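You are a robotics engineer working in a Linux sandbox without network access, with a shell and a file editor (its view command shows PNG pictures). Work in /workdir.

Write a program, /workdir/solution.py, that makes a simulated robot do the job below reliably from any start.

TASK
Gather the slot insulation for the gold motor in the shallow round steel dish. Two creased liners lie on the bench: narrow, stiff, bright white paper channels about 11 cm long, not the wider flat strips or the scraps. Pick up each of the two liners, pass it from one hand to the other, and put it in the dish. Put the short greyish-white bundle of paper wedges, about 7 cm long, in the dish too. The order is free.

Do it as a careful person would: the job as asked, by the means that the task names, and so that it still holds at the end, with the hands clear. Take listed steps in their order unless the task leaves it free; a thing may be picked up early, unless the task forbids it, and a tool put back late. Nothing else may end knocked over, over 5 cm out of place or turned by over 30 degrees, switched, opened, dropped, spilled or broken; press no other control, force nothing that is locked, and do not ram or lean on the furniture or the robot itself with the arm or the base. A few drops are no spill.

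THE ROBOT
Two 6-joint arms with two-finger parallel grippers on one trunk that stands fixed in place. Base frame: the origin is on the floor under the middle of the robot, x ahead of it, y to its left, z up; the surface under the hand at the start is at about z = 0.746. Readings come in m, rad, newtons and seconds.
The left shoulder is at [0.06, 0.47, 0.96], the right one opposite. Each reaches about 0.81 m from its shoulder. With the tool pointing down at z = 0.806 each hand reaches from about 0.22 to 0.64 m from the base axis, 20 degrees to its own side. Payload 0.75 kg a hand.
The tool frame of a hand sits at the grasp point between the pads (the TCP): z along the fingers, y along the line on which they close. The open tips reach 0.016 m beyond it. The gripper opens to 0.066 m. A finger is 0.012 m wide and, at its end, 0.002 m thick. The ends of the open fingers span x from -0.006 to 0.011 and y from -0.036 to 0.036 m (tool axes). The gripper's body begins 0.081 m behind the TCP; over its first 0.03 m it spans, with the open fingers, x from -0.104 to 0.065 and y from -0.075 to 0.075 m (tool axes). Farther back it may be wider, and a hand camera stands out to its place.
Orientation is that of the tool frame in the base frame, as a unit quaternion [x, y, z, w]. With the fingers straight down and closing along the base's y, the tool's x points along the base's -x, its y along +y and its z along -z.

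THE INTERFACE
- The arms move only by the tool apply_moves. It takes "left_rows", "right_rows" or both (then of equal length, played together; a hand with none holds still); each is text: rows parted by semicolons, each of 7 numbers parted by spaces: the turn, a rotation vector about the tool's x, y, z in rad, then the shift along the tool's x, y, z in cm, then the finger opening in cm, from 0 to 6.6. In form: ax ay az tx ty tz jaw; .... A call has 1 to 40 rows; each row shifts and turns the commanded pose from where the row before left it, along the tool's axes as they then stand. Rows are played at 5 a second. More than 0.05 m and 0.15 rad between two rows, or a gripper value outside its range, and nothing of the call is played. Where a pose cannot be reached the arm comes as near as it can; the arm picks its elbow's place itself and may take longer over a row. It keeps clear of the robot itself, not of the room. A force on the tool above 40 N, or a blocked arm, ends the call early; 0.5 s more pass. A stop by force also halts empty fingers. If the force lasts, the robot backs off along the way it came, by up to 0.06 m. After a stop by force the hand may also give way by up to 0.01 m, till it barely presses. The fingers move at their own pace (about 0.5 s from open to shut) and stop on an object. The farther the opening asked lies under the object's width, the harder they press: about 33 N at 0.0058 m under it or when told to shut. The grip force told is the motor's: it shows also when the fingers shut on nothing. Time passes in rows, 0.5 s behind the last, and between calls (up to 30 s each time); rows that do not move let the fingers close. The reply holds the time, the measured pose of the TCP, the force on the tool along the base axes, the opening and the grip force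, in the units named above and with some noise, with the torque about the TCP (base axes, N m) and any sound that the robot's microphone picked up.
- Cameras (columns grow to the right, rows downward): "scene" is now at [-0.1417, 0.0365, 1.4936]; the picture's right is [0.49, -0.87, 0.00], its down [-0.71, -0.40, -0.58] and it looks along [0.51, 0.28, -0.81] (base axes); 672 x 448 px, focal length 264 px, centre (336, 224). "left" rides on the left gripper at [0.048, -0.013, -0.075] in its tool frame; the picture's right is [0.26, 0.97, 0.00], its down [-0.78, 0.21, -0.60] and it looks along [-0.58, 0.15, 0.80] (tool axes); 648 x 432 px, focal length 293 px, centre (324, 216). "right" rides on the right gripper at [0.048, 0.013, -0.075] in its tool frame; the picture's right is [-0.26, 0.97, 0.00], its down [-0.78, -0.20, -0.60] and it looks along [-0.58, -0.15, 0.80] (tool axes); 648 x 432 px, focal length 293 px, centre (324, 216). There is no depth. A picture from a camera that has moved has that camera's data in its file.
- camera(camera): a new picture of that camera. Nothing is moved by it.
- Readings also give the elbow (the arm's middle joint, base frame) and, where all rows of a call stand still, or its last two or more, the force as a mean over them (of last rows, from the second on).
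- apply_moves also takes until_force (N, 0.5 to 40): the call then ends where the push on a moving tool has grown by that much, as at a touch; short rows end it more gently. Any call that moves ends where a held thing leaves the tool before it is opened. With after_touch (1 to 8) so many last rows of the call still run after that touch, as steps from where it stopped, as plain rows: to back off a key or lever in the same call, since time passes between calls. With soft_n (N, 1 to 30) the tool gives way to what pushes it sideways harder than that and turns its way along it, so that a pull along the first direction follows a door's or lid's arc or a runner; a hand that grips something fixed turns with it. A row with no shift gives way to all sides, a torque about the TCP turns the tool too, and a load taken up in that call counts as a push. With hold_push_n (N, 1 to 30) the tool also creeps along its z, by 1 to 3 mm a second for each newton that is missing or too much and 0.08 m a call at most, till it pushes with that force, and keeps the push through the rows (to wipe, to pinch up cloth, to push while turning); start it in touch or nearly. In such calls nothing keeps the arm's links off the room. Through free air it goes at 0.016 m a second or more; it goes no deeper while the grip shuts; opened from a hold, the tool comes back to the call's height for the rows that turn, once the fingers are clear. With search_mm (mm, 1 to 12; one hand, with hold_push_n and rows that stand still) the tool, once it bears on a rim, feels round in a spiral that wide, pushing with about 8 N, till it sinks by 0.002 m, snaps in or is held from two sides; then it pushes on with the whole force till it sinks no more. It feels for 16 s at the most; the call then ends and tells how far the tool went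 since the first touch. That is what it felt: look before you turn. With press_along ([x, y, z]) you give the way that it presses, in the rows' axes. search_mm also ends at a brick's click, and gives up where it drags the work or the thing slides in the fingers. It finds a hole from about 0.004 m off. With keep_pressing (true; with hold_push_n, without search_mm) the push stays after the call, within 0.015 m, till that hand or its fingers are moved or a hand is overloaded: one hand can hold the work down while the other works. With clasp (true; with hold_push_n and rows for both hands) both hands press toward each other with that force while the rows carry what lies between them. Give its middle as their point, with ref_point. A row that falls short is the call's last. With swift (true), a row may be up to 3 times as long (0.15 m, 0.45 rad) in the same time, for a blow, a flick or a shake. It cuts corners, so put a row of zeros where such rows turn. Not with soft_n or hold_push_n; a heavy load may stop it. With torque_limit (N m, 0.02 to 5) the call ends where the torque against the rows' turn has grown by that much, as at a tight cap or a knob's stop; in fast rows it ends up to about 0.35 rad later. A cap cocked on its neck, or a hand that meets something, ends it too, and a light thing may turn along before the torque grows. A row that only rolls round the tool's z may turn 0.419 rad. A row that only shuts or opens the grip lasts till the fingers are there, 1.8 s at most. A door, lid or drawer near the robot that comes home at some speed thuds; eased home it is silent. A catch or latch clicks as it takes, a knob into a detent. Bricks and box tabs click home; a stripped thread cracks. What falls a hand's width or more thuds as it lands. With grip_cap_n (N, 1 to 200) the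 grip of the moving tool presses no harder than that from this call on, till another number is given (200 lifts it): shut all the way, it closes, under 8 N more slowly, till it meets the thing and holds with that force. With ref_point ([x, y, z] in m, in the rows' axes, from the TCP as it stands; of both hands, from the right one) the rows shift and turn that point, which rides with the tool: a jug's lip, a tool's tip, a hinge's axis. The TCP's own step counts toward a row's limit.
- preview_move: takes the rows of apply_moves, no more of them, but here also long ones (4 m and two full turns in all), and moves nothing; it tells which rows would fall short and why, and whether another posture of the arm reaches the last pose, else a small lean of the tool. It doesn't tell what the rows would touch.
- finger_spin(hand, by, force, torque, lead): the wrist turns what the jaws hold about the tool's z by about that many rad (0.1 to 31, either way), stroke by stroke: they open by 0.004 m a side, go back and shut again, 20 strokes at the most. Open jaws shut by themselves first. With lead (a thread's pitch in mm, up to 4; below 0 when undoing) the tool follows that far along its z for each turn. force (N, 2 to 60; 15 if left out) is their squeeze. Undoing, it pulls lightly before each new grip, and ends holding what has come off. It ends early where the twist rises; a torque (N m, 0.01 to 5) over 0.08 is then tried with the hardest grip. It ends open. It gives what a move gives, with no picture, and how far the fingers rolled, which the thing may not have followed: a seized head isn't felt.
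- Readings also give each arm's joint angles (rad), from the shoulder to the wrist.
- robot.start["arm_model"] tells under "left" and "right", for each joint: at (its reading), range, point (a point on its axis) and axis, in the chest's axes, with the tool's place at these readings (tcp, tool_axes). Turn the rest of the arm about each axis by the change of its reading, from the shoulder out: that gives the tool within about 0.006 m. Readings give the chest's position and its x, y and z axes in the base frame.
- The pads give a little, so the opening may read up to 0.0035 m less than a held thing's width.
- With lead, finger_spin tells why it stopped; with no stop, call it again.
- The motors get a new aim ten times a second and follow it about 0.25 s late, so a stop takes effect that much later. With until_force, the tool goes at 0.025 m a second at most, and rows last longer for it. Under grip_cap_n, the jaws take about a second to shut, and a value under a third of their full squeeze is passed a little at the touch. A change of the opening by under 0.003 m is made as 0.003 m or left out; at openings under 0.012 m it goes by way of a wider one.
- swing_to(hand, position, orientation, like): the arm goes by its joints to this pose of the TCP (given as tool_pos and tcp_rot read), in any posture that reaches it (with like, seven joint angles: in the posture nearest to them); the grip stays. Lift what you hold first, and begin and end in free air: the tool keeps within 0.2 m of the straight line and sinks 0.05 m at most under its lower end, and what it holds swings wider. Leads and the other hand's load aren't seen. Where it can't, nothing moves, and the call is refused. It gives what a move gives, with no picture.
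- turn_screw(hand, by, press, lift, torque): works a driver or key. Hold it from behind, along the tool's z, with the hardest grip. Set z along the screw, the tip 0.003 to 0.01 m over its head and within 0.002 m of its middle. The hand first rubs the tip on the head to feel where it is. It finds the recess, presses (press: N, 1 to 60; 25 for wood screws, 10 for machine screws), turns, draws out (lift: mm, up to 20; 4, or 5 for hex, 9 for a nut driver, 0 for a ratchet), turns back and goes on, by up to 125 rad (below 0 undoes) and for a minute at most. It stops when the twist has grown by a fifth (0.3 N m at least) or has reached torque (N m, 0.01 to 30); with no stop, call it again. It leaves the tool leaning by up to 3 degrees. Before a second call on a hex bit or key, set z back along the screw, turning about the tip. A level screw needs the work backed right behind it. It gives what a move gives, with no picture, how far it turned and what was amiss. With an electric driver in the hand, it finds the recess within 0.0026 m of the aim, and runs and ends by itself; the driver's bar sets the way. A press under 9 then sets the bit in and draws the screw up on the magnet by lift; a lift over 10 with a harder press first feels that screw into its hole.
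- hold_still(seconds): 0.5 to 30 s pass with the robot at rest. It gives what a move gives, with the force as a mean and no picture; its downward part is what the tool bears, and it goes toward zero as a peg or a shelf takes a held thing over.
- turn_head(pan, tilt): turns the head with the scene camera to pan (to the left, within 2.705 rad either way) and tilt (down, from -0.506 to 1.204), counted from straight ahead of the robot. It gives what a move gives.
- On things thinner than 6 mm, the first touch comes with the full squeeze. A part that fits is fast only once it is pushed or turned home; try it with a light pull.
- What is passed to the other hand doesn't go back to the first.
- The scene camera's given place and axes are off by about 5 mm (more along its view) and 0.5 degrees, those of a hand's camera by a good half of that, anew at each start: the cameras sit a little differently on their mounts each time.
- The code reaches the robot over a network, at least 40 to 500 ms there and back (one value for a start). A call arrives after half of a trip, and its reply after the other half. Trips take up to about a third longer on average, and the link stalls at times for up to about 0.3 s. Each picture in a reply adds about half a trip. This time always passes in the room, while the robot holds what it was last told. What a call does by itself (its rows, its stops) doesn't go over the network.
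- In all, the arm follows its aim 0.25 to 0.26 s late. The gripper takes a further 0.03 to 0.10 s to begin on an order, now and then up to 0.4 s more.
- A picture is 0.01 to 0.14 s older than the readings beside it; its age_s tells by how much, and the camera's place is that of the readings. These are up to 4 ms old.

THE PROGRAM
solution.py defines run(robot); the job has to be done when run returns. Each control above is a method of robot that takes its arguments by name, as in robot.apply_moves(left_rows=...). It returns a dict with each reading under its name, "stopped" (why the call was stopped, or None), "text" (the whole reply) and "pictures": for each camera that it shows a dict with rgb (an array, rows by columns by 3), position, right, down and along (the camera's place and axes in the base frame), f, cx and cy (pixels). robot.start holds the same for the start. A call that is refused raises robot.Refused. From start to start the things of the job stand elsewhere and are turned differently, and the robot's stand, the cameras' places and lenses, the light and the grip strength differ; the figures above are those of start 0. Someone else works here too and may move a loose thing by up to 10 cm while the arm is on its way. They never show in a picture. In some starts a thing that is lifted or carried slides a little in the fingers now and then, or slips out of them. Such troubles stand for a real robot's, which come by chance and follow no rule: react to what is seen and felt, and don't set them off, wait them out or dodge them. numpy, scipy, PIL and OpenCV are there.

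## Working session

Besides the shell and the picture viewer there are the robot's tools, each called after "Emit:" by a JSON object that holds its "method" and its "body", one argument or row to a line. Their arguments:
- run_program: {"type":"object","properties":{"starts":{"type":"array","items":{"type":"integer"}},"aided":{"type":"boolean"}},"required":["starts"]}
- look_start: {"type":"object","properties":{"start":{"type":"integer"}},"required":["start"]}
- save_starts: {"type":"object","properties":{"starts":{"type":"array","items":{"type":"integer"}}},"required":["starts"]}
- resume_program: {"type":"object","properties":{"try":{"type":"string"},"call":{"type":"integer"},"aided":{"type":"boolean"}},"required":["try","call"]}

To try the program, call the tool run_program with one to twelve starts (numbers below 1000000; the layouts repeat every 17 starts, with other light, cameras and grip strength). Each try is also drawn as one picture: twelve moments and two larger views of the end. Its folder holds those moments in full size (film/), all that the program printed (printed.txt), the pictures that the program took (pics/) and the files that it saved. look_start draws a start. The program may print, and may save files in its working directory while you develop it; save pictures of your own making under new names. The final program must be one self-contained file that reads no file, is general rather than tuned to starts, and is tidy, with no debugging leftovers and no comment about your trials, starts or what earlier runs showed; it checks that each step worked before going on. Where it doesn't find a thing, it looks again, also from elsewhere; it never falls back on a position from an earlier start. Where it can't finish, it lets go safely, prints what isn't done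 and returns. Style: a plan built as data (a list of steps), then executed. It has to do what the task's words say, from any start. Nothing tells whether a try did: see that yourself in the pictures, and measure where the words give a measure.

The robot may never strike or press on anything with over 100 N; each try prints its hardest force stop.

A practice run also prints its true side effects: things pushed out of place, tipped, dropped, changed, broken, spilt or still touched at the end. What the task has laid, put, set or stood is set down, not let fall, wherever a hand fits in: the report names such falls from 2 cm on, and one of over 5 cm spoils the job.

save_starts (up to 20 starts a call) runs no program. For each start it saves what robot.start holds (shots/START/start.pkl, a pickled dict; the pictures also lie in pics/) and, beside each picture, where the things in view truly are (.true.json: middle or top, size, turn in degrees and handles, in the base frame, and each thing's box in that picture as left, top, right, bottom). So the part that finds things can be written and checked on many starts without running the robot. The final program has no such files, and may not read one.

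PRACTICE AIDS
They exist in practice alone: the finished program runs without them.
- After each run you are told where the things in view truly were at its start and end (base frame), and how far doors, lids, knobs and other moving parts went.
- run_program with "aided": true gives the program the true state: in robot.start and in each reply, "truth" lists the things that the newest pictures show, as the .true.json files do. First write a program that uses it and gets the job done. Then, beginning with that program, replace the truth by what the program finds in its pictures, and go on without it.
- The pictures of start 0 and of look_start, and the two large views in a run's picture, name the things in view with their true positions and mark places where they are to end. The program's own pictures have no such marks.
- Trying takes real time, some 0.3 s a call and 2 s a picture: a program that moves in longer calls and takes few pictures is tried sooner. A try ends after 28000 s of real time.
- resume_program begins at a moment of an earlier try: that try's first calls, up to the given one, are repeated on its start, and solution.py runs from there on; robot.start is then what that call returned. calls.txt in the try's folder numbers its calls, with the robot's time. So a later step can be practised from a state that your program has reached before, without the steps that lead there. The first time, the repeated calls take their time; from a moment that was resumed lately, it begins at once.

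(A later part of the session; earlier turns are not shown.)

```bash
cd /workdir && cat src/50_scene.py src/60_choices.py
```

```text
# ---------------------------------------------------------------- the scene

@dataclass(eq=False)
class Thing:
    """One of the things to gather. `grip` is the true tool's pose in its frame while it is held."""
    shape: Bar
    pose: np.ndarray = None
    found: bool = False
    grip: np.ndarray = None
    passed_to: Arm = None
    in_dish: bool = False


GRIPPER_BODY = np.array([*product((-0.028, 0.028), np.linspace(-0.075, 0.075, 5), (-0.115, -0.081)),
                         *product((-0.104, -0.07), (-0.025, 0.025), (-0.14, -0.085)),
                         *product([0.065], (-0.03, 0.03), (-0.1, -0.072))])
LINK_RADIUS = 0.04


def arm_points(arm, posture, opening):
    """Points on the gripper and in the forearm, and how far the arm extends around each."""
    tool, elbow, wrist = arm.chain.place(posture)
    hand = carry(tool, np.vstack([*finger_points(opening), GRIPPER_BODY]))
    links = np.vstack([np.linspace(carry(tool, (0, 0, -0.13)), wrist, 3), np.linspace(wrist, elbow, 8)[1:]])
    return np.vstack([hand, links]), np.r_[np.zeros(len(hand)), np.full(len(links), LINK_RADIUS)]


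class Scene:
    """What is known of the bench, the things on it and the two arms."""

    def __init__(self, robot):
        self.link = Link(robot)
        self.arms = [Arm(self.link, "left"), Arm(self.link, "right")]
        self.things = [Thing(LINER), Thing(LINER), Thing(BUNDLE)]
        self.bench, self.bench_points = ROUGH_BENCH, []
        self.dish, self.can = None, None
        self.mistaken, self.failures = [], Counter()

    def other(self, arm):
        return self.arms[arm is self.arms[0]]

    def holder(self, thing):
        return next((arm for arm in self.arms if arm.load is thing), None)

    def loose(self):
        return [thing for thing in self.things if not thing.in_dish and not self.holder(thing)]

    def over_bench(self, point):
        """How far a point lies within the part of the bench on which things have been seen."""
        hull = cv2.convexHull(np.vstack(self.bench_points)[:, :2].astype(np.float32))
        return cv2.pointPolygonTest(hull, (float(point[0]), float(point[1])), True)

    def room(self, points, radii=0.0, but=None):
        """The least distance from these points to the robot's plate and to what stands on the bench."""
        x, _, z = points.T
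        distances = [solid_distance(x - PLATE_FRONT, z - PLATE_TOP)]
        if self.can is not None:
            beside = norm(points[:, :2] - self.can[:2], axis=1) - CAN_RADIUS
            distances.append(solid_distance(beside, z - self.bench - CAN_HEIGHT) - CAN_DOUBT)
        if self.dish is not None:
            distances.append(DISH.wall_distance(carry(inv(self.dish), points)) + LIGHT_ALLOWANCE)
        for thing in self.loose():
            if thing.found and thing is not but:
                distances.append(box_distance(carry(inv(thing.pose), points), thing.shape.half) + LIGHT_ALLOWANCE)
        return (np.min(distances, axis=0) - radii).min()

    def risk(self, arm, tool, opening, but=None):
        """How awkward a pose is: near the joints' ends or near obstacles. Endless if it can't be had."""
        posture = arm.chain.solve(tool, spare=0.05)
        if posture is None:
            return np.inf
        points, radii = arm_points(arm, posture, opening)
        room = min(self.room(points, radii, but), carry(tool, GRIPPER_BODY)[:, 2].min() - self.bench)
        return dread(arm.chain.spare(posture), 0.16) + dread(room, 0.008)

    def path(self, arm, target):
        """Postures from here to a pose, joint by joint, arched as little as keeps the way clear."""
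        begin, end = arm.posture, arm.chain.solve(target)
        if end is None:
            raise Setback(f"the {arm.side} hand does not reach that far")
        other = self.other(arm)
        others, other_radii = arm_points(other, other.posture, other.width)

        def room(posture):
            points, radii = arm_points(arm, posture, max(arm.opening, arm.width))
            if arm.load:
                load = carry(arm.chain.place(posture)[0] @ inv(arm.load.grip), arm.load.shape.points)
                points, radii = np.vstack([points, load]), np.r_[radii, np.zeros(len(load))]
            apart = (cdist(points, others) - radii[:, None] - other_radii).min()
            return min(self.room(points, radii), apart, (points[:, 2] - radii).min() - self.bench - CLUTTER_HEIGHT)

        needed = min(TRAVEL_ROOM, room(begin) - 0.005, room(end) - 0.005)
        for arch in np.arange(0, 0.9, 0.08):
            rows = int((np.abs(end - begin) / JOINT_PACE).max() + 2 * arch / JOINT_PACE[1]) + 3
            postures = [begin + share * (end - begin) - (0, 2 * arch * np.sqrt(share * (1 - share)), 0, 0, 0, 0)
                        for share in eased(rows)]
            if all(arm.chain.spare(posture) > -0.1 and room(posture) >= needed for posture in postures):
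                self.arch = arch  #DEV
                return postures
        raise Setback(f"there is no clear way for the {arm.side} hand")


def solid_distance(beside, above):
    """The distance to an upright solid from points that lie so far beside and above it."""
    return np.hypot(beside.clip(0), above.clip(0)) + np.maximum(beside, above).clip(None, 0)


def dread(margin, scale):
    """A cost that grows steeply as a margin is used up."""
    return 6 * np.exp(-margin / scale) if margin > 0 else np.inf


# ---------------------------------------------------------------- choosing poses

SAME_WAY, HALF_TURN, OVERTURN = np.eye(4), pose(turn=(0, 0, np.pi)), pose(turn=(0, np.pi, 0))
FAR_LOOK, NEAR_LOOK = pose((0.02, 0, -0.1)), pose((0, 0, -0.035))
TAKER_WAITS, DISH_LOOK = pose((0.012, 0, -0.075)), pose((0.01, 0, -0.14))
PICK_LEANS = np.radians((0, 8, -8, 16, -16, 23, -23, 30, -30, -36))
PICK_CANTS = np.radians((0, 7, -7))
TAKE_LEANS = np.radians((-15, -20, -24, -28, -32))
USUAL_LEAN = np.radians(-20)
GIVE_AT, TAKE_AT, TAKE_DEPTH = 0.039, 0.002, 0.009
FINGER_ROOM, RELEASE_ROOM = 0.022, 0.008
LINER_SPACING = 0.024


class Choice(NamedTuple):
    cost: float = np.inf
    pose: np.ndarray = None


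def cheapest(options, further_cost):
    """The best of some pairs of cost and pose, working out further costs only where they may matter."""
    best = Choice()
    for cost, option in sorted(options, key=lambda entry: entry[0]):
        if cost >= best.cost:
            break
        cost += further_cost(option)
        if cost < best.cost:
            best = Choice(cost, option)
    return best


def required(choice, what):
    if choice.pose is None:
        raise Setback(f"there is no safe pose to {what}")
    return choice.pose


def pinch(along, depth, lean):
    """The tool in a bar's frame, leant along it, with the tips `depth` past a point on its axis."""
    return pose((along, 0, 0), (0, lean, 0)) @ pose((0, 0, depth)) @ pose(-FINGER_TIP)


def pinch_on_bench(shape, lean, for_dish):
    """The pinch whose tips touch the bench: in the middle, or near one end of a liner yet to be passed."""
    along = GIVE_AT if shape is LINER and not for_dish else 0.0
    return pinch(along, shape.half[2] / np.cos(lean) - 0.005 * abs(np.tan(lean)), lean)


def lean_cost(lean):
    return (lean / 0.55) ** 2


def grip_on_bench(scene, arm, thing, for_dish):
    """The best grip in which a hand can pick a thing up."""
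    width, options = 2 * thing.shape.half[1], []
    for lean in PICK_LEANS:
        square = pinch_on_bench(thing.shape, lean, for_dish)
        cost = lean_cost(lean) + (place_in_dish(scene, arm, thing, square).cost if for_dish else 0.0)
        options += [(cost + 8 * abs(cant), end @ pose(turn=(cant, 0, 0)) @ square)
                    for end in (SAME_WAY, HALF_TURN) for cant in PICK_CANTS]

    def risk(grip):
        tool = thing.pose @ grip
        return 0.1 * gap(arm.home, tool)[1] + max(scene.risk(arm, tool, width + FINGER_ROOM, but=thing),
                                                  scene.risk(arm, tool @ FAR_LOOK, FULL_OPENING),
                                                  scene.risk(arm, raised(tool, LIFT), width))

    return cheapest(options, risk)


def set_down_risk(scene, arm, thing, tool):
    opening = 2 * thing.shape.half[1] + RELEASE_ROOM
    return max(scene.risk(arm, raised(tool, height), opening, but=thing) for height in (0, LIFT))


def place_in_dish(scene, arm, thing, grip):
    """The best place for a thing held so, in the dish's frame: the liners side by side, else on top."""
    inside = [other for other in scene.things if other.in_dish]
    top = min((other.pose[2, 3] - other.shape.half[2] for other in inside), default=0.0)
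    turns = [pose((0, 0, top - thing.shape.half[2]), (0, 0, yaw)) for yaw in np.radians(range(0, 360, 10))]
    if thing.shape is LINER and not inside:
        options = [(0.0, turn @ pose((0, side * LINER_SPACING / 2, 0))) for turn in turns for side in (-1, 1)]
    elif thing.shape is LINER and [other.shape for other in inside] == [LINER]:
        options = [(1.5, turn) for turn in turns] + [(0.0, HALF_TURN @ inside[0].pose @ end) for end in (SAME_WAY, HALF_TURN)]
    else:
        options = [(0.0, turn) for turn in turns]
    options += [(cost + 1.5, place @ pose(turn=(0, -0.1, 0))) for cost, place in options]
    overhang = max(carry(grip, FINGER_TIP)[2] - thing.shape.half[2], 0)

    def risk(place):
        tool = raised(scene.dish @ place @ grip, overhang)
        return 0.05 * gap(arm.home, tool)[1] + set_down_risk(scene, arm, thing, tool)

    return cheapest(options, risk)


def grip_to_take(scene, arm, thing):
    """The grip in which a hand best takes a liner over, for putting it in the dish afterwards."""
    options = [(lean_cost(lean - USUAL_LEAN), pinch(TAKE_AT, TAKE_DEPTH, lean)) for lean in TAKE_LEANS]
    return cheapest(options, lambda grip: place_in_dish(scene, arm, thing, grip).cost)


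def wrist_cost(arm, tool):
    """Small corrections need large turns of a wrist that is nearly straight."""
    posture = arm.chain.solve(tool)
    return np.inf if posture is None else dread(abs(posture[4]), 0.2) + 0.2 * posture[3] ** 2


def place_to_meet(scene, giver, thing, taking):
    """Where a liner is best handed over: level, over the bench, with the hands facing each other."""
    hands = [(giver, thing.grip), (scene.other(giver), OVERTURN @ taking)]
    across, options = pose(turn=(np.copysign(np.pi / 2, giver.chain.shoulder[1]), 0, 0)), []
    for x, y, height in product(np.arange(0.26, 0.45, 0.04), np.arange(-0.2, 0.21, 0.05), (0.14, 0.18, 0.22, 0.26)):
        cost = 3 * height + 15 * max(0.03 - scene.over_bench((x, y)), 0)
        cost += 10 * max(0.18 - norm(scene.dish[:2, 3] - (x, y)), 0)
        for yaw in np.radians(range(-45, 46, 15)):
            place = pose((x, y, scene.bench + height), (0, 0, yaw)) @ across
            options.append((cost + sum(wrist_cost(arm, place @ grip) for arm, grip in hands), place))

    def risk(place):
        return sum(max(scene.risk(arm, raised(place @ grip @ back, -0.015), FULL_OPENING)
                       for back in (SAME_WAY, TAKER_WAITS)) for arm, grip in hands)

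    return cheapest(options, risk)


def place_on_bench(scene, arm, thing):
    """Where to lay a held thing so that the other hand can pick it up."""
    usual, options = pinch_on_bench(thing.shape, USUAL_LEAN, False), []
    for x, y in product(np.arange(0.24, 0.6, 0.025), np.arange(-0.4, 0.4, 0.025)):
        within = scene.over_bench((x, y))
        for yaw in np.radians(range(0, 360, 15)) if within > -0.005 else ():
            place = lying((x, y, scene.bench + thing.shape.half[2]), yaw)
            options.append((dread(scene.room(carry(place, thing.shape.points)), 0.02) + 10 * max(0.03 - within, 0), place))

    def risk(place):
        return set_down_risk(scene, arm, thing, place @ thing.grip) + min(
            set_down_risk(scene, scene.other(arm), thing, place @ end @ usual) for end in (SAME_WAY, HALF_TURN))

    return cheapest(options, risk)
```

```bash
cd /workdir && cat src/70_steps.py src/80_plan.py src/90_dev.py dev/logwrap.py dev/build.sh; ls dev runs
```

```text
# ---------------------------------------------------------------- finding the things

def head_view(scene, pan, tilt):
    scene.link.call("turn_head", pan=pan, tilt=tilt)
    return View(scene.link.picture("scene"))


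def views_of_bench(scene):
    """Views from ever more places: the head's first, then the hands'."""
    yield head_view(scene, 0.0, 0.95)
    for arm in scene.arms:
        if arm.load:
            yield arm.view()
            go_home(scene, arm)
    for pan in (-0.45, 0.45):
        yield head_view(scene, pan, 1.05)
    for arm in scene.arms:
        inward = -np.sign(arm.chain.shoulder[1])
        for ahead, across, yaw in () if arm.load else ((0.25, 0.3, np.pi), (0.28, 0.36, -inward)):
            travel(scene, arm, lying(arm.chain.shoulder + (ahead, inward * across, 0.04), yaw))
            view = arm.view()
            go_home(scene, arm)
            yield view


def assign(scene, shape, places):
    """Gives the places seen to the things of a shape that are sought, each as near as can be to where it was."""
    taken = scene.mistaken + [thing.pose for thing in scene.loose() if thing.found]
    places = [place for place in places if all(gap(place, other)[0] > 0.03 for other in taken)
              and gap(place, scene.dish)[0] > DISH.rim_radius and gap(place, scene.dish)[0] < WORK_RADIUS]
    sought = [thing for thing in scene.loose() if thing.shape is shape and not thing.found]
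    pairs = [(0.02 * rank + (0.0 if thing.pose is None else gap(thing.pose, place)[0]), rank, thing)
             for rank, place in enumerate(places) for thing in sought]
    used = set()
    for cost, rank, thing in sorted(pairs, key=lambda pair: pair[0]):
        if cost < FARTHEST_MOVE and rank not in used and not thing.found:
            thing.pose, thing.found = places[rank], True
            scene.bench_points.append(carry(thing.pose, shape.points))
            used.add(rank)


def survey(scene):
    """Finds the dish, the can and whatever is still to be gathered."""
    for thing in scene.loose():
        thing.found = False
    dish = None
    for index, view in enumerate(views_of_bench(scene)):
        if index == 0 and not any(arm.load for arm in scene.arms):
            can = find_can(view, scene.bench)
            scene.can = scene.can if can is None else can
        patches = pale_patches(view, scene.bench + 0.006)
        dish = dish_among(patches, view, scene.bench) if dish is None else dish
        if dish is not None:
            scene.dish = lying(dish[:3, 3], 0)
            scene.bench_points.append(dish[:3, 3])
            for shape in LINER, BUNDLE:
                assign(scene, shape, bars_among(patches, shape))
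            note("survey", index, "dish", scene.dish[:3, 3] * 1e3, "can", scene.can * 1e3, *[t.pose[:2, 3] * 1e3 if t.found else None for t in scene.loose()])  #DEV
            if all(thing.found for thing in scene.loose()) or any(arm.load for arm in scene.arms):
                return
    if dish is None:
        raise Setback("the dish was not found")


# ---------------------------------------------------------------- the steps

def travel(scene, arm, target):
    arm.follow(scene.path(arm, target))
    note("travel", arm.side, "arch", scene.arch, "off", (arm.tool - target)[:3, 3] * 1e3, np.degrees(arm.posture))  #DEV


def go_home(scene, arm):
    if not arm.load:
        arm.opening = FULL_OPENING
    if gap(arm.tool, arm.home)[0] > 0.03:
        travel(scene, arm, arm.home)
        arm.swing(arm.home)


def aim(track, relative):
    """The reading at which the true tool stands at `relative` on a tracked thing."""
    return track.pose @ relative @ inv(track.skew)


def look(arm, track):
    """Adds a view to a track, and insists that the thing is where it was."""
    reach, swing = (0.012, 0.04) if track.matches else (0.045, 0.2)
    view = arm.view()
    if arm.load:
        view.hide(carry(inv(arm.load.grip), arm.load.shape.points), 8)
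    seen = track.add(view, reach, swing * (track.shape is not DISH))
    debug(track, arm, seen)  #DEV
    if not seen:
        raise Setback(f"the {track.shape.name} is not where the {arm.side} hand looked for it")
    return view


def close_on(arm, thing, grip):
    """Shuts the fingers on a thing. They centre it and square it to themselves."""
    arm.grip(0.0)
    note("closed", arm.side, arm.width * 1e3, arm.link.readings[f"{arm.side}_grip_force"])  #DEV
    if not arm.holds(thing.shape):
        raise Setback(f"the {arm.side} hand missed the {thing.shape.name}")
    across = np.array([0, np.sign(grip[1, 1]), 0])
    ahead = grip[:3, 2] * (1, 0, 1)
    arm.load, thing.grip = thing, frame(grip[:3, 3] * (1, 0, 1), np.column_stack([np.cross(across, ahead), across, ahead]))
    if across[1] < 0:
        thing.grip = HALF_TURN @ thing.grip


def check_hold(arm):
    """Makes sure that the load is still there, and sees how it lies in the fingers."""
    thing = arm.load
    if not arm.holds(thing.shape):
        raise Setback(f"the {thing.shape.name} has left the {arm.side} hand")
    view = arm.view()
    view.anchor = np.eye(4)
    track = Track(thing.shape, inv(thing.grip), (0.008, 0.001, 0.003), (0.04, 0.08, 0.02), skew_doubt=0.003)
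    seen = track.add(view, 0.02)
    debug(track, arm, seen)  #DEV
    if seen:
        thing.grip = inv(track.pose)


def pick_up(scene, arm, thing, for_dish):
    """Hovers over a thing, homes in on it by the hand's camera, touches the bench, grips and lifts."""
    grip = required(grip_on_bench(scene, arm, thing, for_dish), f"pick up the {thing.shape.name}")
    travel(scene, arm, thing.pose @ grip @ FAR_LOOK)
    track = Track(thing.shape, thing.pose, (0.02, 0.02, 0.012), (0.03, 0.025, 0.1))
    look(arm, track)
    arm.opening = 2 * thing.shape.half[1] + FINGER_ROOM
    arm.settle(aim(track, grip @ NEAR_LOOK), tolerance=0.006)
    look(arm, track)
    clear = 2 * thing.shape.half[2] + 0.005
    arm.settle(raised(aim(track, grip), clear))
    look(arm, track)
    arm.settle(raised(aim(track, grip), 0.006))
    arm.lower(aim(track, grip)[2, 3] + 0.0005)
    note("touch", (arm.tool - aim(track, grip))[:3, 3] * 1e3)  #DEV
    look(arm, track)
    close_on(arm, thing, inv(track.pose) @ arm.tool @ track.skew)
    arm.line(raised(arm.tool, LIFT), pace=0.015)
    check_hold(arm)


def hand_over(scene, taker, thing):
    """The giver holds a liner out; the taker homes in on its middle and grips; the giver lets go."""
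    giver = scene.other(taker)
    grip = required(grip_to_take(scene, taker, thing), "take the liner over")
    place = required(place_to_meet(scene, giver, thing, grip), "hand the liner over")
    note("meet", place[:3, 3] * 1e3, np.degrees(heading(place)), "lean", np.degrees(np.arcsin(-grip[2, 0])))  #DEV
    travel(scene, giver, place @ thing.grip)
    check_hold(giver)
    offered = giver.tool @ inv(thing.grip) @ OVERTURN
    travel(scene, taker, offered @ grip @ TAKER_WAITS)
    track = Track(LINER, offered, (0.02,) * 3, (0.07, 0.07, 0.07))
    look(taker, track)
    taker.opening = 2 * LINER.half[1] + FINGER_ROOM
    for stage, tolerance in (NEAR_LOOK, 0.005), (np.eye(4), 0.002):
        taker.settle(aim(track, grip @ stage), tolerance)
        look(taker, track)
    if gap(taker.tool, aim(track, grip))[0] > 0.0015:
        taker.settle(aim(track, grip), tolerance=0.0012)
    note("take", (inv(aim(track, grip)) @ taker.tool)[:3, 3] * 1e3, np.degrees(turn_between(aim(track, grip), taker.tool)))  #DEV
    close_on(taker, thing, inv(track.pose) @ taker.tool @ track.skew)
    giver.load, thing.passed_to = None, taker
    giver.grip(2 * LINER.half[1] + FINGER_ROOM)
    giver.line(giver.tool @ TAKER_WAITS)
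    go_home(scene, giver)
    if not taker.holds(LINER):
        raise Setback("the liner was lost in the hand-over")


def release(arm):
    """Opens just enough to let the load go, and lifts the hand clear."""
    arm.load = None
    arm.grip(arm.width + RELEASE_ROOM)
    arm.line(raised(arm.tool, LIFT), pace=0.012)


def put_in_dish(scene, arm, thing):
    """Homes in on the dish by the hand's camera, lowers the thing till the hand touches, and lets go."""
    what = f"put the {thing.shape.name} in the dish"
    place = required(place_in_dish(scene, arm, thing, thing.grip), what)
    travel(scene, arm, scene.dish @ place @ thing.grip @ DISH_LOOK)
    track = Track(DISH, scene.dish, (0.02, 0.02, 0.012), (0.02, 0.02, 0.001))
    look(arm, track)
    check_hold(arm)
    for height in 0.07, 0.03:
        arm.settle(raised(aim(track, place @ thing.grip), height), tolerance=0.003)
        look(arm, track)
    arm.settle(raised(aim(track, place @ thing.grip), 0.016))
    arm.lower(aim(track, place @ thing.grip)[2, 3] - 0.01)
    reached = inv(track.pose) @ arm.tool @ track.skew @ inv(thing.grip)
    note("placed", reached[:3, 3] * 1e3, "wanted", place[:3, 3] * 1e3, np.degrees(arm.posture))  #DEV
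    if not arm.holds(thing.shape) or place[2, 3] - reached[2, 3] > 0.016:
        raise Setback(f"the {thing.shape.name} did not get down into the dish")
    thing.pose, thing.in_dish = place, True
    release(arm)
    arm.view()  #DEV


def lay_nearer(scene, arm, thing):
    """Lays a held thing back on the bench, within the other hand's reach."""
    place = required(place_on_bench(scene, arm, thing), f"lay the {thing.shape.name} down")
    note("lay", place[:3, 3] * 1e3, np.degrees(heading(place)))  #DEV
    travel(scene, arm, raised(place @ thing.grip, LIFT))
    arm.settle(raised(place @ thing.grip, 0.03), tolerance=0.004)
    arm.lower((place @ thing.grip)[2, 3] - 0.03)
    thing.pose = place
    release(arm)


def withdraw(scene):
    """After a setback: notes what has been dropped, frees empty hands and takes them out of the way."""
    for arm in scene.arms:
        if arm.load and not arm.holds(arm.load.shape):
            arm.load.pose, arm.load = lying((*arm.tool[:2, 3], scene.bench), 0), None
    for arm in sorted(scene.arms, key=lambda arm: bool(arm.load)):
        if not arm.load:
            arm.grip(max(arm.opening, arm.width + RELEASE_ROOM))
        if arm.tool[2, 2] < -0.5:
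            arm.play([raised(arm.command, height) for height in np.arange(0, scene.bench + LIFT - arm.tool[2, 3], 0.015)])
        elif not arm.load:
            arm.line(arm.tool @ TAKER_WAITS)
        arm.swing(arm.command)
        if not arm.load:
            go_home(scene, arm)


# ---------------------------------------------------------------- the plan

class Step(NamedTuple):
    action: Callable
    arguments: tuple = ()


def ways_to_gather(scene, thing):
    """Each way to get a thing into the dish from where it is now, as its cost and its steps."""
    holder = scene.holder(thing)

    def fetch(arm, for_dish):
        if holder:
            fit = place_in_dish(scene, arm, thing, thing.grip).cost if for_dish else 0.0
            return fit if arm is holder else np.inf, []
        cost = grip_on_bench(scene, arm, thing, for_dish).cost
        return cost, [Step(pick_up, (arm, thing, for_dish))]

    def fetches(arm, for_dish):
        yield fetch(arm, for_dish)
        helper = scene.other(arm)
        cost, steps = fetch(helper, False)
        if for_dish:
            cost += place_in_dish(scene, arm, thing, pinch(0, thing.shape.half[2], TAKE_LEANS[-1])).cost
        yield cost + DETOUR_COST, steps + [Step(lay_nearer, (helper, thing)), Step(go_home, (helper,)),
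                                           Step(pick_up, (arm, thing, for_dish))]

    for arm in scene.arms:
        finish = [Step(put_in_dish, (arm, thing)), Step(go_home, (arm,))]
        if thing.shape is BUNDLE or thing.passed_to is arm:
            for cost, steps in fetches(arm, True):
                yield cost, steps + finish
        if thing.shape is LINER:
            extra = grip_to_take(scene, arm, thing).cost + (4 * DETOUR_COST if thing.passed_to else 0.0)
            for cost, steps in fetches(scene.other(arm), False):
                yield cost + extra, steps + [Step(hand_over, (arm, thing))] + finish


def make_plan(scene):
    """The steps for all that can be done now: what is in a hand first, the bundle last."""
    def cost(way):
        return way[0] + RETRY_COST * sum(scene.failures[step] for step in way[1])

    chosen = []
    for thing in scene.things:
        if not thing.in_dish and thing.found:
            best = min(ways_to_gather(scene, thing), key=cost)
            if cost(best) < np.inf:
                chosen.append(((not scene.holder(thing), thing.shape is BUNDLE, cost(best)), best[1]))
    return [step for _, steps in sorted(chosen, key=lambda entry: entry[0]) for step in steps]


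def execute(scene, plan):
    """Carries out a plan up to its first setback; tells whether it got through."""
    for step in plan:
        print(f"{scene.link.readings['time_s']:.0f}s", step.action.__name__, *[getattr(a, "side", None) or scene.things.index(a) for a in step.arguments[:2]])  #DEV
        try:
            step.action(scene, *step.arguments)
        except Setback as setback:
            print(f"Setback in {step.action.__name__}: {setback}")
            scene.failures[step] += 1
            return False
    return True


def get_ready(scene):
    for arm in scene.arms:
        arm.view(scene.link.robot.start["pictures"][arm.side])
        arm.swing(arm.home)
        arm.view()


def run(robot):
    scene = Scene(robot)
    smooth = execute(scene, [Step(get_ready)])
    for _ in range(MOST_PLANS):
        if all(thing.in_dish for thing in scene.things):
            break
        smooth = execute(scene, [Step(withdraw)] * (not smooth) + [Step(survey)]) and execute(scene, make_plan(scene))
    if not smooth:
        execute(scene, [Step(withdraw)])
    left = [thing.shape.name for thing in scene.things if not thing.in_dish]
    print(f"Not in the dish: {', '.join(left)}." if left else "Both liners and the wedge bundle are in the dish.")
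def overlay(tr, text=''):  #DEV
    view, support, state, doubt, n = tr.trace  #DEV
    im = view.rgb[..., ::-1].astype(np.uint8).copy(); im[..., 0] = np.where(view.shown < .5, np.minimum(im[..., 0].astype(int) + 40, 255), im[..., 0])  #DEV
    ms = tr.matches; tr.matches = ms[:n]; m, _ = tr.expect(state, view); tr.matches = ms  #DEV
    for u in m.pixels.clip(-999, 999): cv2.circle(im, tuple((u * 16).round().astype(int)), 18, (0, 0, 255), -1, cv2.LINE_AA, 4)  #DEV
    cv2.putText(im, f'{text} {support:.2f}', (5, im.shape[0] - 8), 0, .8, (0, 255, 255), 2); return im  #DEV
def debug(t, arm, seen):  #DEV
    debug.n = getattr(debug, "n", 0) + 1; view, support, state, doubt, n = t.trace  #DEV
    cv2.imwrite(f"ov{debug.n:03}.jpg", overlay(t, f"{debug.n} {arm.side}"))  #DEV
    note(f"#{debug.n}", t.shape.name[:5], "ok" if seen else "NO", support, "d", state[:3] * 1e3, "r", np.degrees(state[3:6]), "skew", np.degrees(state[6:9]), "sz", state[9:11] * 100, "play", state[-3:] * 1e3)  #DEV


import pickle as _pickle, time as _time
_run = run
class _Logged:
    def __init__(s, robot):
        s._r = robot; s.Refused = robot.Refused; s.start = robot.start; s.log = [('start', {}, robot.start)]
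    def __getattr__(s, name):
        def call(**k):
            try: r = getattr(s._r, name)(**k)
            except s.Refused as e:
                s.log.append((name, k, str(e))); raise
            s.log.append((name, k, r)); return r
        return call
def run(robot):
    r = _Logged(robot)
    try: _run(r)
    finally: _pickle.dump(r.log, open('log.pkl', 'wb'))
#!/bin/bash
cd /workdir; cat src/*.py dev/logwrap.py > solution.py; python3 -m py_compile solution.py
dev:
an1.py
body.py
build.sh
calls.py
camerr.py
dishcal.py
exp1.py
exp2.py
exp3.py
exp4.py
exp5.py
exp_base.py
exp_base2.py
fingfit.py
fingfit2.py
fingfit3.py
kin.py
lag.py
lagfit.py
lib.py
logwrap.py
lowers.py
mont.py
ov.py
plate.py
t_mount.py
t_plan.py
t_plan2.py
t_survey.py
t_track.py
texts.py
zoom.py

runs:
002_start0
003_start0
004_start0
005_start1
005_start15
005_start2
005_start4
005_start5
005_start7
006_start1
007_start0
007_start4
007_start5
008_start5
```

```bash
cd /workdir && cat dev/lib.py dev/ov.py dev/mont.py dev/calls.py dev/lowers.py dev/texts.py dev/t_survey.py; ls runs/007_start5 | head -80; ls shots | head -40
```

```text
import glob,pickle,json,sys,time
exec(''.join(open(f).read() for f in sorted(glob.glob('/workdir/src/*.py'))))
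np.set_printoptions(precision=1,suppress=True,linewidth=200)
class FakeRobot:
    Refused=RuntimeError
    def __init__(s,start): s.start=start
def tile(ims,f,cols=3,sc=.66):
    ims=[cv2.resize(i,(int(648*sc),int(432*sc)),interpolation=cv2.INTER_AREA) for i in ims]; ims+=[ims[0]*0]*(-len(ims)%cols)
    cv2.imwrite(f,np.vstack([np.hstack(ims[i:i+cols]) for i in range(0,len(ims),cols)]))
import sys,glob,cv2,numpy as np
run=sys.argv[1];cols=int(sys.argv[2]);sc=float(sys.argv[3]);ns=[]
for a in sys.argv[4:]:
    p=list(map(int,a.split('-')));ns+=range(p[0],p[-1]+1)
fs=sorted(glob.glob(f'runs/{run}*/**/ov*.jpg',recursive=True))
if ns: fs=[f for f in fs if int(f[-7:-4]) in ns]
ims=[cv2.resize(cv2.imread(f),(int(648*sc),int(432*sc)),interpolation=cv2.INTER_AREA) for f in fs];ims+=[ims[0]*0]*(-len(ims)%cols)
cv2.imwrite('pics/v.png',np.vstack([np.hstack(ims[i:i+cols]) for i in range(0,len(ims),cols)]))
import sys
from PIL import Image,ImageDraw
def mont(fs,out='pics/v.png',cols=2,sc=1):
    w,h=int(672*sc),int(448*sc)
    im=Image.new('RGB',(w*cols,h*((len(fs)+cols-1)//cols)))
    for i,f in enumerate(fs):
        a=Image.open(f).convert('RGB');a=a.resize((int(a.width*sc),int(a.height*sc)),Image.LANCZOS);ImageDraw.Draw(a).text((3,3),'/'.join(f.split('/')[-3:]),fill=(255,255,0));im.paste(a,(w*(i%cols),h*(i//cols)))
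    im.save(out)
if __name__=='__main__': mont(sys.argv[3:],cols=int(sys.argv[1]),sc=float(sys.argv[2]))
import sys,pickle,glob,numpy as np
L=pickle.load(open(glob.glob(f'runs/{sys.argv[1]}*/log.pkl')[0],'rb'))
np.set_printoptions(precision=1,suppress=True,linewidth=200)
for a in sys.argv[2:]:
    p=list(map(int,a.rstrip('t').split('-')))
    for i in range(p[0],min(p[-1]+1,len(L))):
        n,k,r=L[i]
        if isinstance(r,str): print(i,n,'REFUSED',r);continue
        if n=='camera': print(i,'camera',k['camera']);continue
        h='left' if 'left_rows' in k or k.get('hand')=='left' else 'right';rows=k.get(h+'_rows','').split(';')
        print(i,n,h,len(rows),rows[-1].split()[-1:] ,r['time_s'],np.array(r[h+'_tool_pos'])*1e3,'F',np.array(r[h+'_ft_force']),'w',r[h+'_grip_width'],r[h+'_grip_force'],r.get('stopped'))
        if a.endswith('t'): print('    ',[l for l in r['text'].split('\n') if not l.startswith(('left_','right_','chest','head','time'))])
import sys,pickle,glob,numpy as np
for f in sum([sorted(glob.glob(f'runs/{a}*/log.pkl')) for a in sys.argv[1:]],[]):
    L=pickle.load(open(f,'rb'));seq=[];prev=None
    for i,(n,k,r) in enumerate(L):
        if n!='apply_moves': continue
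        h='left' if 'left_rows' in k else 'right';rows=np.array([x.split() for x in k[h+'_rows'].split(';')],float)
        if len(rows)==2 and 'grip_cap_n' not in k:
            if not seq: seq=[f"{f[5:-8]} {i} {h[0]} {prev[h+'_tool_pos'][2]*1e3:.1f}({prev[h+'_ft_force'][2]:.0f})"]
            seq.append(f"{np.linalg.norm(rows[0,3:6])*10:.0f}>{(prev[h+'_tool_pos'][2]-r[h+'_tool_pos'][2])*1e3:.1f}({r[h+'_ft_force'][2]:.0f})")
        elif seq: print(*seq,'w',r[h+'_grip_width']);seq=[]
        prev=r
import sys,pickle,glob
for f in sum([sorted(glob.glob(f'runs/{a}*/log.pkl')) for a in sys.argv[1:]],[]):
    for i,(n,k,r) in enumerate(pickle.load(open(f,'rb'))):
        if isinstance(r,str): print(f[5:-8],i,n,'REFUSED',r);continue
        if n in('camera','start'): continue
        t=[l for l in r['text'].split('\n') if not l.startswith(('left_','right_','chest','head','time','left joints allow','right joints allow'))]
        if t or r.get('stopped'): print(f[5:-8],i,n,r['time_s'],r.get('stopped'),t)
from lib import *
items=[(f'shot{s}',pickle.load(open(f'shots/{s}/start.pkl','rb'))['pictures']['scene'],json.load(open(f'shots/{s}/pics/000_scene.true.json'))['things']) for s in range(17)]
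for f in sorted(glob.glob('runs/005*/log.pkl')):
    r=pickle.load(open(f,'rb'))[-1][2];items.append((f[5:16],r['pictures']['scene'],r['truth']))
for n,p,tr in items:
    t0=time.time();v=View(p);P=pale_patches(v,.756);o=[n]
    def err(x,name):
        c=[np.array(t['centre'][:2]) for t in tr if name in t['name']]
        return 'none' if x is None else round(min([norm(x[:2]-k) for k in c],default=9)*1e3)
    o+=['L',[err(b[:3,3],'creased') for b in bars_among(P,LINER)],'B',[err(b[:3,3],'bundle') for b in bars_among(P,BUNDLE)]]
    d=dish_among(P,v,.75);o+=['D',err(None if d is None else d[:3,3],'dish'),'C',err(find_can(v,.75),'can'),round(float(find_can.score),2),round(time.time()-t0,1)]
    o+=[f'({q.length*1e3:.0f} {q.width*1e3:.0f} {q.whiteness:.2f} {q.tint:.2f} {q.cut_end})' for q in P if min(err(q.centre,'creased'),err(q.centre,'bundle'))<35]
    print(*o)
for s in range(17):
    st=pickle.load(open(f'shots/{s}/start.pkl','rb'));o=[]
    for h in('left','right'):
        a=Arm(Link(FakeRobot(st)),h);e=measure_mount(View(st['pictures'][h],a),a);o.append(None if e is None else e*1e3)
    print(s,*o,end=' | ')
calls.txt
film
film.png
log.pkl
ov001.jpg
ov002.jpg
ov003.jpg
ov004.jpg
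ov005.jpg
ov006.jpg
ov007.jpg
ov008.jpg
ov009.jpg
ov010.jpg
ov011.jpg
ov012.jpg
ov013.jpg
ov014.jpg
ov015.jpg
ov016.jpg
ov017.jpg
ov018.jpg
ov019.jpg
ov020.jpg
ov021.jpg
ov022.jpg
ov023.jpg
ov024.jpg
ov025.jpg
ov026.jpg
ov027.jpg
ov028.jpg
ov029.jpg
ov030.jpg
ov031.jpg
ov032.jpg
ov033.jpg
ov034.jpg
ov035.jpg
ov036.jpg
ov037.jpg
ov038.jpg
ov039.jpg
ov040.jpg
pics
printed.txt
solution.py
0
1
10
11
12
13
14
15
16
2
3
4
5
6
7
8
9
```

View /workdir/start0/pics/000_scene.png

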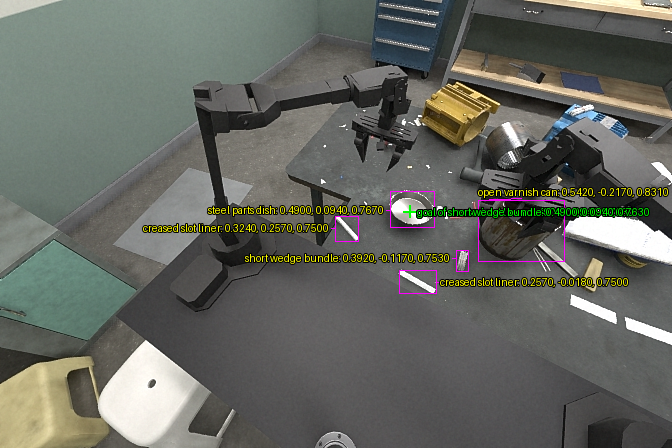

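```bash
cd /workdir && python3 dev/ov.py 007_start5 4 0.55 1-20; cut -c1-190 runs/007_start5/printed.txt | head -70
```

```text
0s get_ready
   mount left None
   mount left None
   mount right [ 0.2  0.8 -0.5]
4s survey
   survey 0 dish [587.5 -17.4 764.2] can [ 728. -318.  750.] [412.5  20.1] [ 359.9 -142.8] [ 579.1 -222.7]
6s pick_up left 0
   travel left arch 0.0 off [ 0.   0.6 -5.4] [-62.  -30.   40.6   8.3  79.7 -89.1]
   mount left [ 2.7  0.8 -6.5]
   #1 liner ok 0.98 d [-7.8 -9.7  6.8] r [ 0.2 -0.2 -0.1] skew [-0.8  0.8 -0. ] sz [0.1 0.2] play [-0.   0.   0.1]
   #2 liner ok 0.98 d [-8.5 -6.6  6.9] r [ 0.4 -0.5 -0.4] skew [-2.3  0.6 -0.2] sz [ 0.2 -1. ] play [ 0.2 -0.2  0.1]
   #3 liner ok 0.97 d [-8.7 -6.6  7.2] r [ 0.6 -0.5 -0.3] skew [-2.4  0.5 -0.1] sz [ 0.1 -1.2] play [-0.1  0.1  0.2]
   lower 0.92 lag 7.62
   touch [-0.7  0.   1.4]
   #4 liner ok 0.96 d [-8.5 -6.8  7.4] r [ 1.  -0.5  0. ] skew [-2.5  0.4  0.3] sz [ 0.1 -1.3] play [ 0.1  0.2 -0. ]
   closed left 14.1 11.5
   #5 liner NO 0.46 d [-0.1  0.1 -0.3] r [0.  0.6 0. ] skew [ 0. -0.  0.] sz [0.  0.2] play [ 0.  -0.1  0. ]
44s hand_over right 0
   meet [380. -50. 970.] 15.0 lean -32.0
   travel left arch 0.0 off [ 0.8  0.4 -3.6] [-42.  -43.4  85.6  52.7 -55.5  53.7]
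   #6 liner NO 0.0 d [-0.2  0.6 -0.3] r [0.5 0.1 0.3] skew [0. 0. 0.] sz [ 0.  -0.5] play [ 0.  -0.6  0. ]
   travel right arch 0.0 off [-2.3  0.1 -4.3] [ 33.8 -62.1 126.2 -42.9 -70.5 108.2]
   #7 liner ok 0.68 d [ 5.6 15.4 -0.9] r [-0.2  0.5  0.2] skew [-0.  -0.3 -0.2] sz [ 0.  -0.8] play [ 0.  0. -0.]
   #8 liner ok 0.71 d [ 3.5 10.6 -2.5] r [-1.4  1.   0.6] skew [ 1.1 -0.8 -0.4] sz [ 0.  -3.6] play [-0.1  0.1  0.5]
   #9 liner ok 0.64 d [ 2.4  7.8 -2.4] r [-2.   1.4  0.5] skew [ 1.2 -1.2 -0.7] sz [-0.  -5.5] play [-0.   0.   0.8]
   take [0.4 0.3 0.1] [-0.3  0.2  0.1]
   closed right 14.1 10.6
   travel left arch 0.0 off [0.7 1.7 0.6] [  0.4 -95.7  92.7  -0.1  92.6   0.2]
89s put_in_dish right 0
   travel right arch 0.0 off [3.2 0.7 1.7] [ 38.3 -42.4  63.4  10.   37.5 -18.2]
   #10 dish ok 0.98 d [-10.5   1.1  13.5] r [0.  0.1 0. ] skew [0.  1.6 0.3] sz [0.3 0.5] play [ 0.  -0.   0.1]
   #11 liner ok 0.71 d [ 1.1 -0.6  0.4] r [ 0.8  0.8 -0.1] skew [-0. -0.  0.] sz [-0.  -1.1] play [-0.   0.6 -0. ]
   #12 dish ok 1.0 d [-12.5   4.4  13.4] r [ 0.3  0.2 -0. ] skew [-1.3  1.3 -1.6] sz [0.7 0.5] play [ 0.2 -0.3 -0.1]
   #13 dish ok 0.95 d [-12.5   5.   13.4] r [ 0.6  0.1 -0. ] skew [-1.4  1.2 -1.6] sz [0.9 0.5] play [ 0.1 -0.3 -0. ]
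   lower 26.61 lag 10.4
   placed [ -7.   -9.4 -20.4] wanted [-9.2 -7.7 -3.7] [ 41.4 -19.7  38.    6.9  37.1 -10.2]
Setback in put_in_dish: the liner did not get down into the dish
109s withdraw
114s survey
   survey 0 dish [ 714.2 -501.5  761.7] can [ 728. -318.  750.] None [ 580.  -222.9]
115s put_in_dish right 0
   travel right arch 0.24 off [1.9 0.6 2.1] [ -1.4 -50.3  78.1  -8.3  29.6  15.1]
   #14 dish NO 0.4 d [-3.9  5.9 15.2] r [0.2 0.3 0. ] skew [ 1.8  2.6 -0.9] sz [0.3 0.6] play [ 0.  -0.   0.1]
Setback in put_in_dish: the dish is not where the right hand looked for it
123s withdraw
127s survey
   survey 0 dish [587.1 -17.  764.4] can [ 728. -318.  750.] [ 359.9 -142.6] [ 577.7 -222.8]
128s put_in_dish right 0
   travel right arch 0.24 off [-1.3  0.6  1. ] [ 43.2 -43.1  64.8 -10.5  37.   20. ]
   #15 dish ok 1.0 d [-9.8  3.8 11.1] r [ 0.3  0.1 -0. ] skew [ 1.4  2.1 -0.5] sz [0.3 0.4] play [ 0.  -0.   0.1]
   #16 liner NO 0.53 d [-0.1 -0.1 -1. ] r [ 0.5  0.3 -0.1] skew [-0. -0.  0.] sz [0.  0.4] play [0.  0.1 0.1]
   #17 dish ok 0.97 d [-11.6   4.8  13.9] r [ 0.3  0.2 -0. ] skew [ 0.3  1.7 -1.2] sz [0.5 0.5] play [ 0.1 -0.1 -0. ]
   #18 dish ok 0.91 d [-9.9  4.4 12.8] r [-0.   0.6  0. ] skew [ 0.9  1.6 -1.2] sz [0.9 0.5] play [ 0.1  0.5 -0.8]
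   lower 17.06 lag 9.6
   placed [  7.3   9.6 -10.8] wanted [ 6.  10.4 -3.7] [ 42.4 -18.7  38.  -10.3  36.3  20.1]
156s go_home right
   travel right arch 0.0 off [2.1 1.  0.2] [  0.4 -95.4  92.5  -0.2  92.5   0.3]
164s pick_up left 1
   travel left arch 0.0 off [ 0.7  0.5 -1. ] [-71.1 -42.9  72.9  21.2  34.3 -39.3]
   #19 liner ok 0.97 d [-12.3  -7.5   7.9] r [ 0.4 -0.3  0.2] skew [-1.8  2.1  0.3] sz [0.1 0.1] play [0.  0.  0.1]
   #20 liner ok 0.98 d [-11.   -6.6   9.1] r [ 0.8 -0.8 -0.3] skew [-2.5  1.8  0.1] sz [ 0.1 -0.6] play [ 0.2 -0.   0.2]
   #21 liner ok 0.95 d [-11.2  -6.7   9.7] r [ 1.  -1.  -0.2] skew [-2.4  1.7  0.1] sz [-0.  -0.8] play [0.1 0.1 0.3]
   lower 2.83 lag 8.33
   touch [ 2.6 -1.4  3.3]
   #22 liner ok 0.95 d [-11.6  -6.9  10.2] r [ 1.1 -1.1 -0. ] skew [-2.2  1.5  0.3] sz [-0.1 -0.8] play [0.3 0.3 0.2]
   closed left 14.4 11.2
   #23 liner NO 0.0 d [-0.8  0.4  0.5] r [ 0.6 -0.   0.2] skew [ 0. -0.  0.] sz [-0.  -0.9] play [ 0.  -0.4 -0.1]
189s hand_over right 1
   meet [380. -50. 970.] 30.0 lean -32.0
   travel left arch 0.0 off [-1.6 -0.8 -2.8] [-39.3 -42.4  83.6  63.  -62.   47.5]
```

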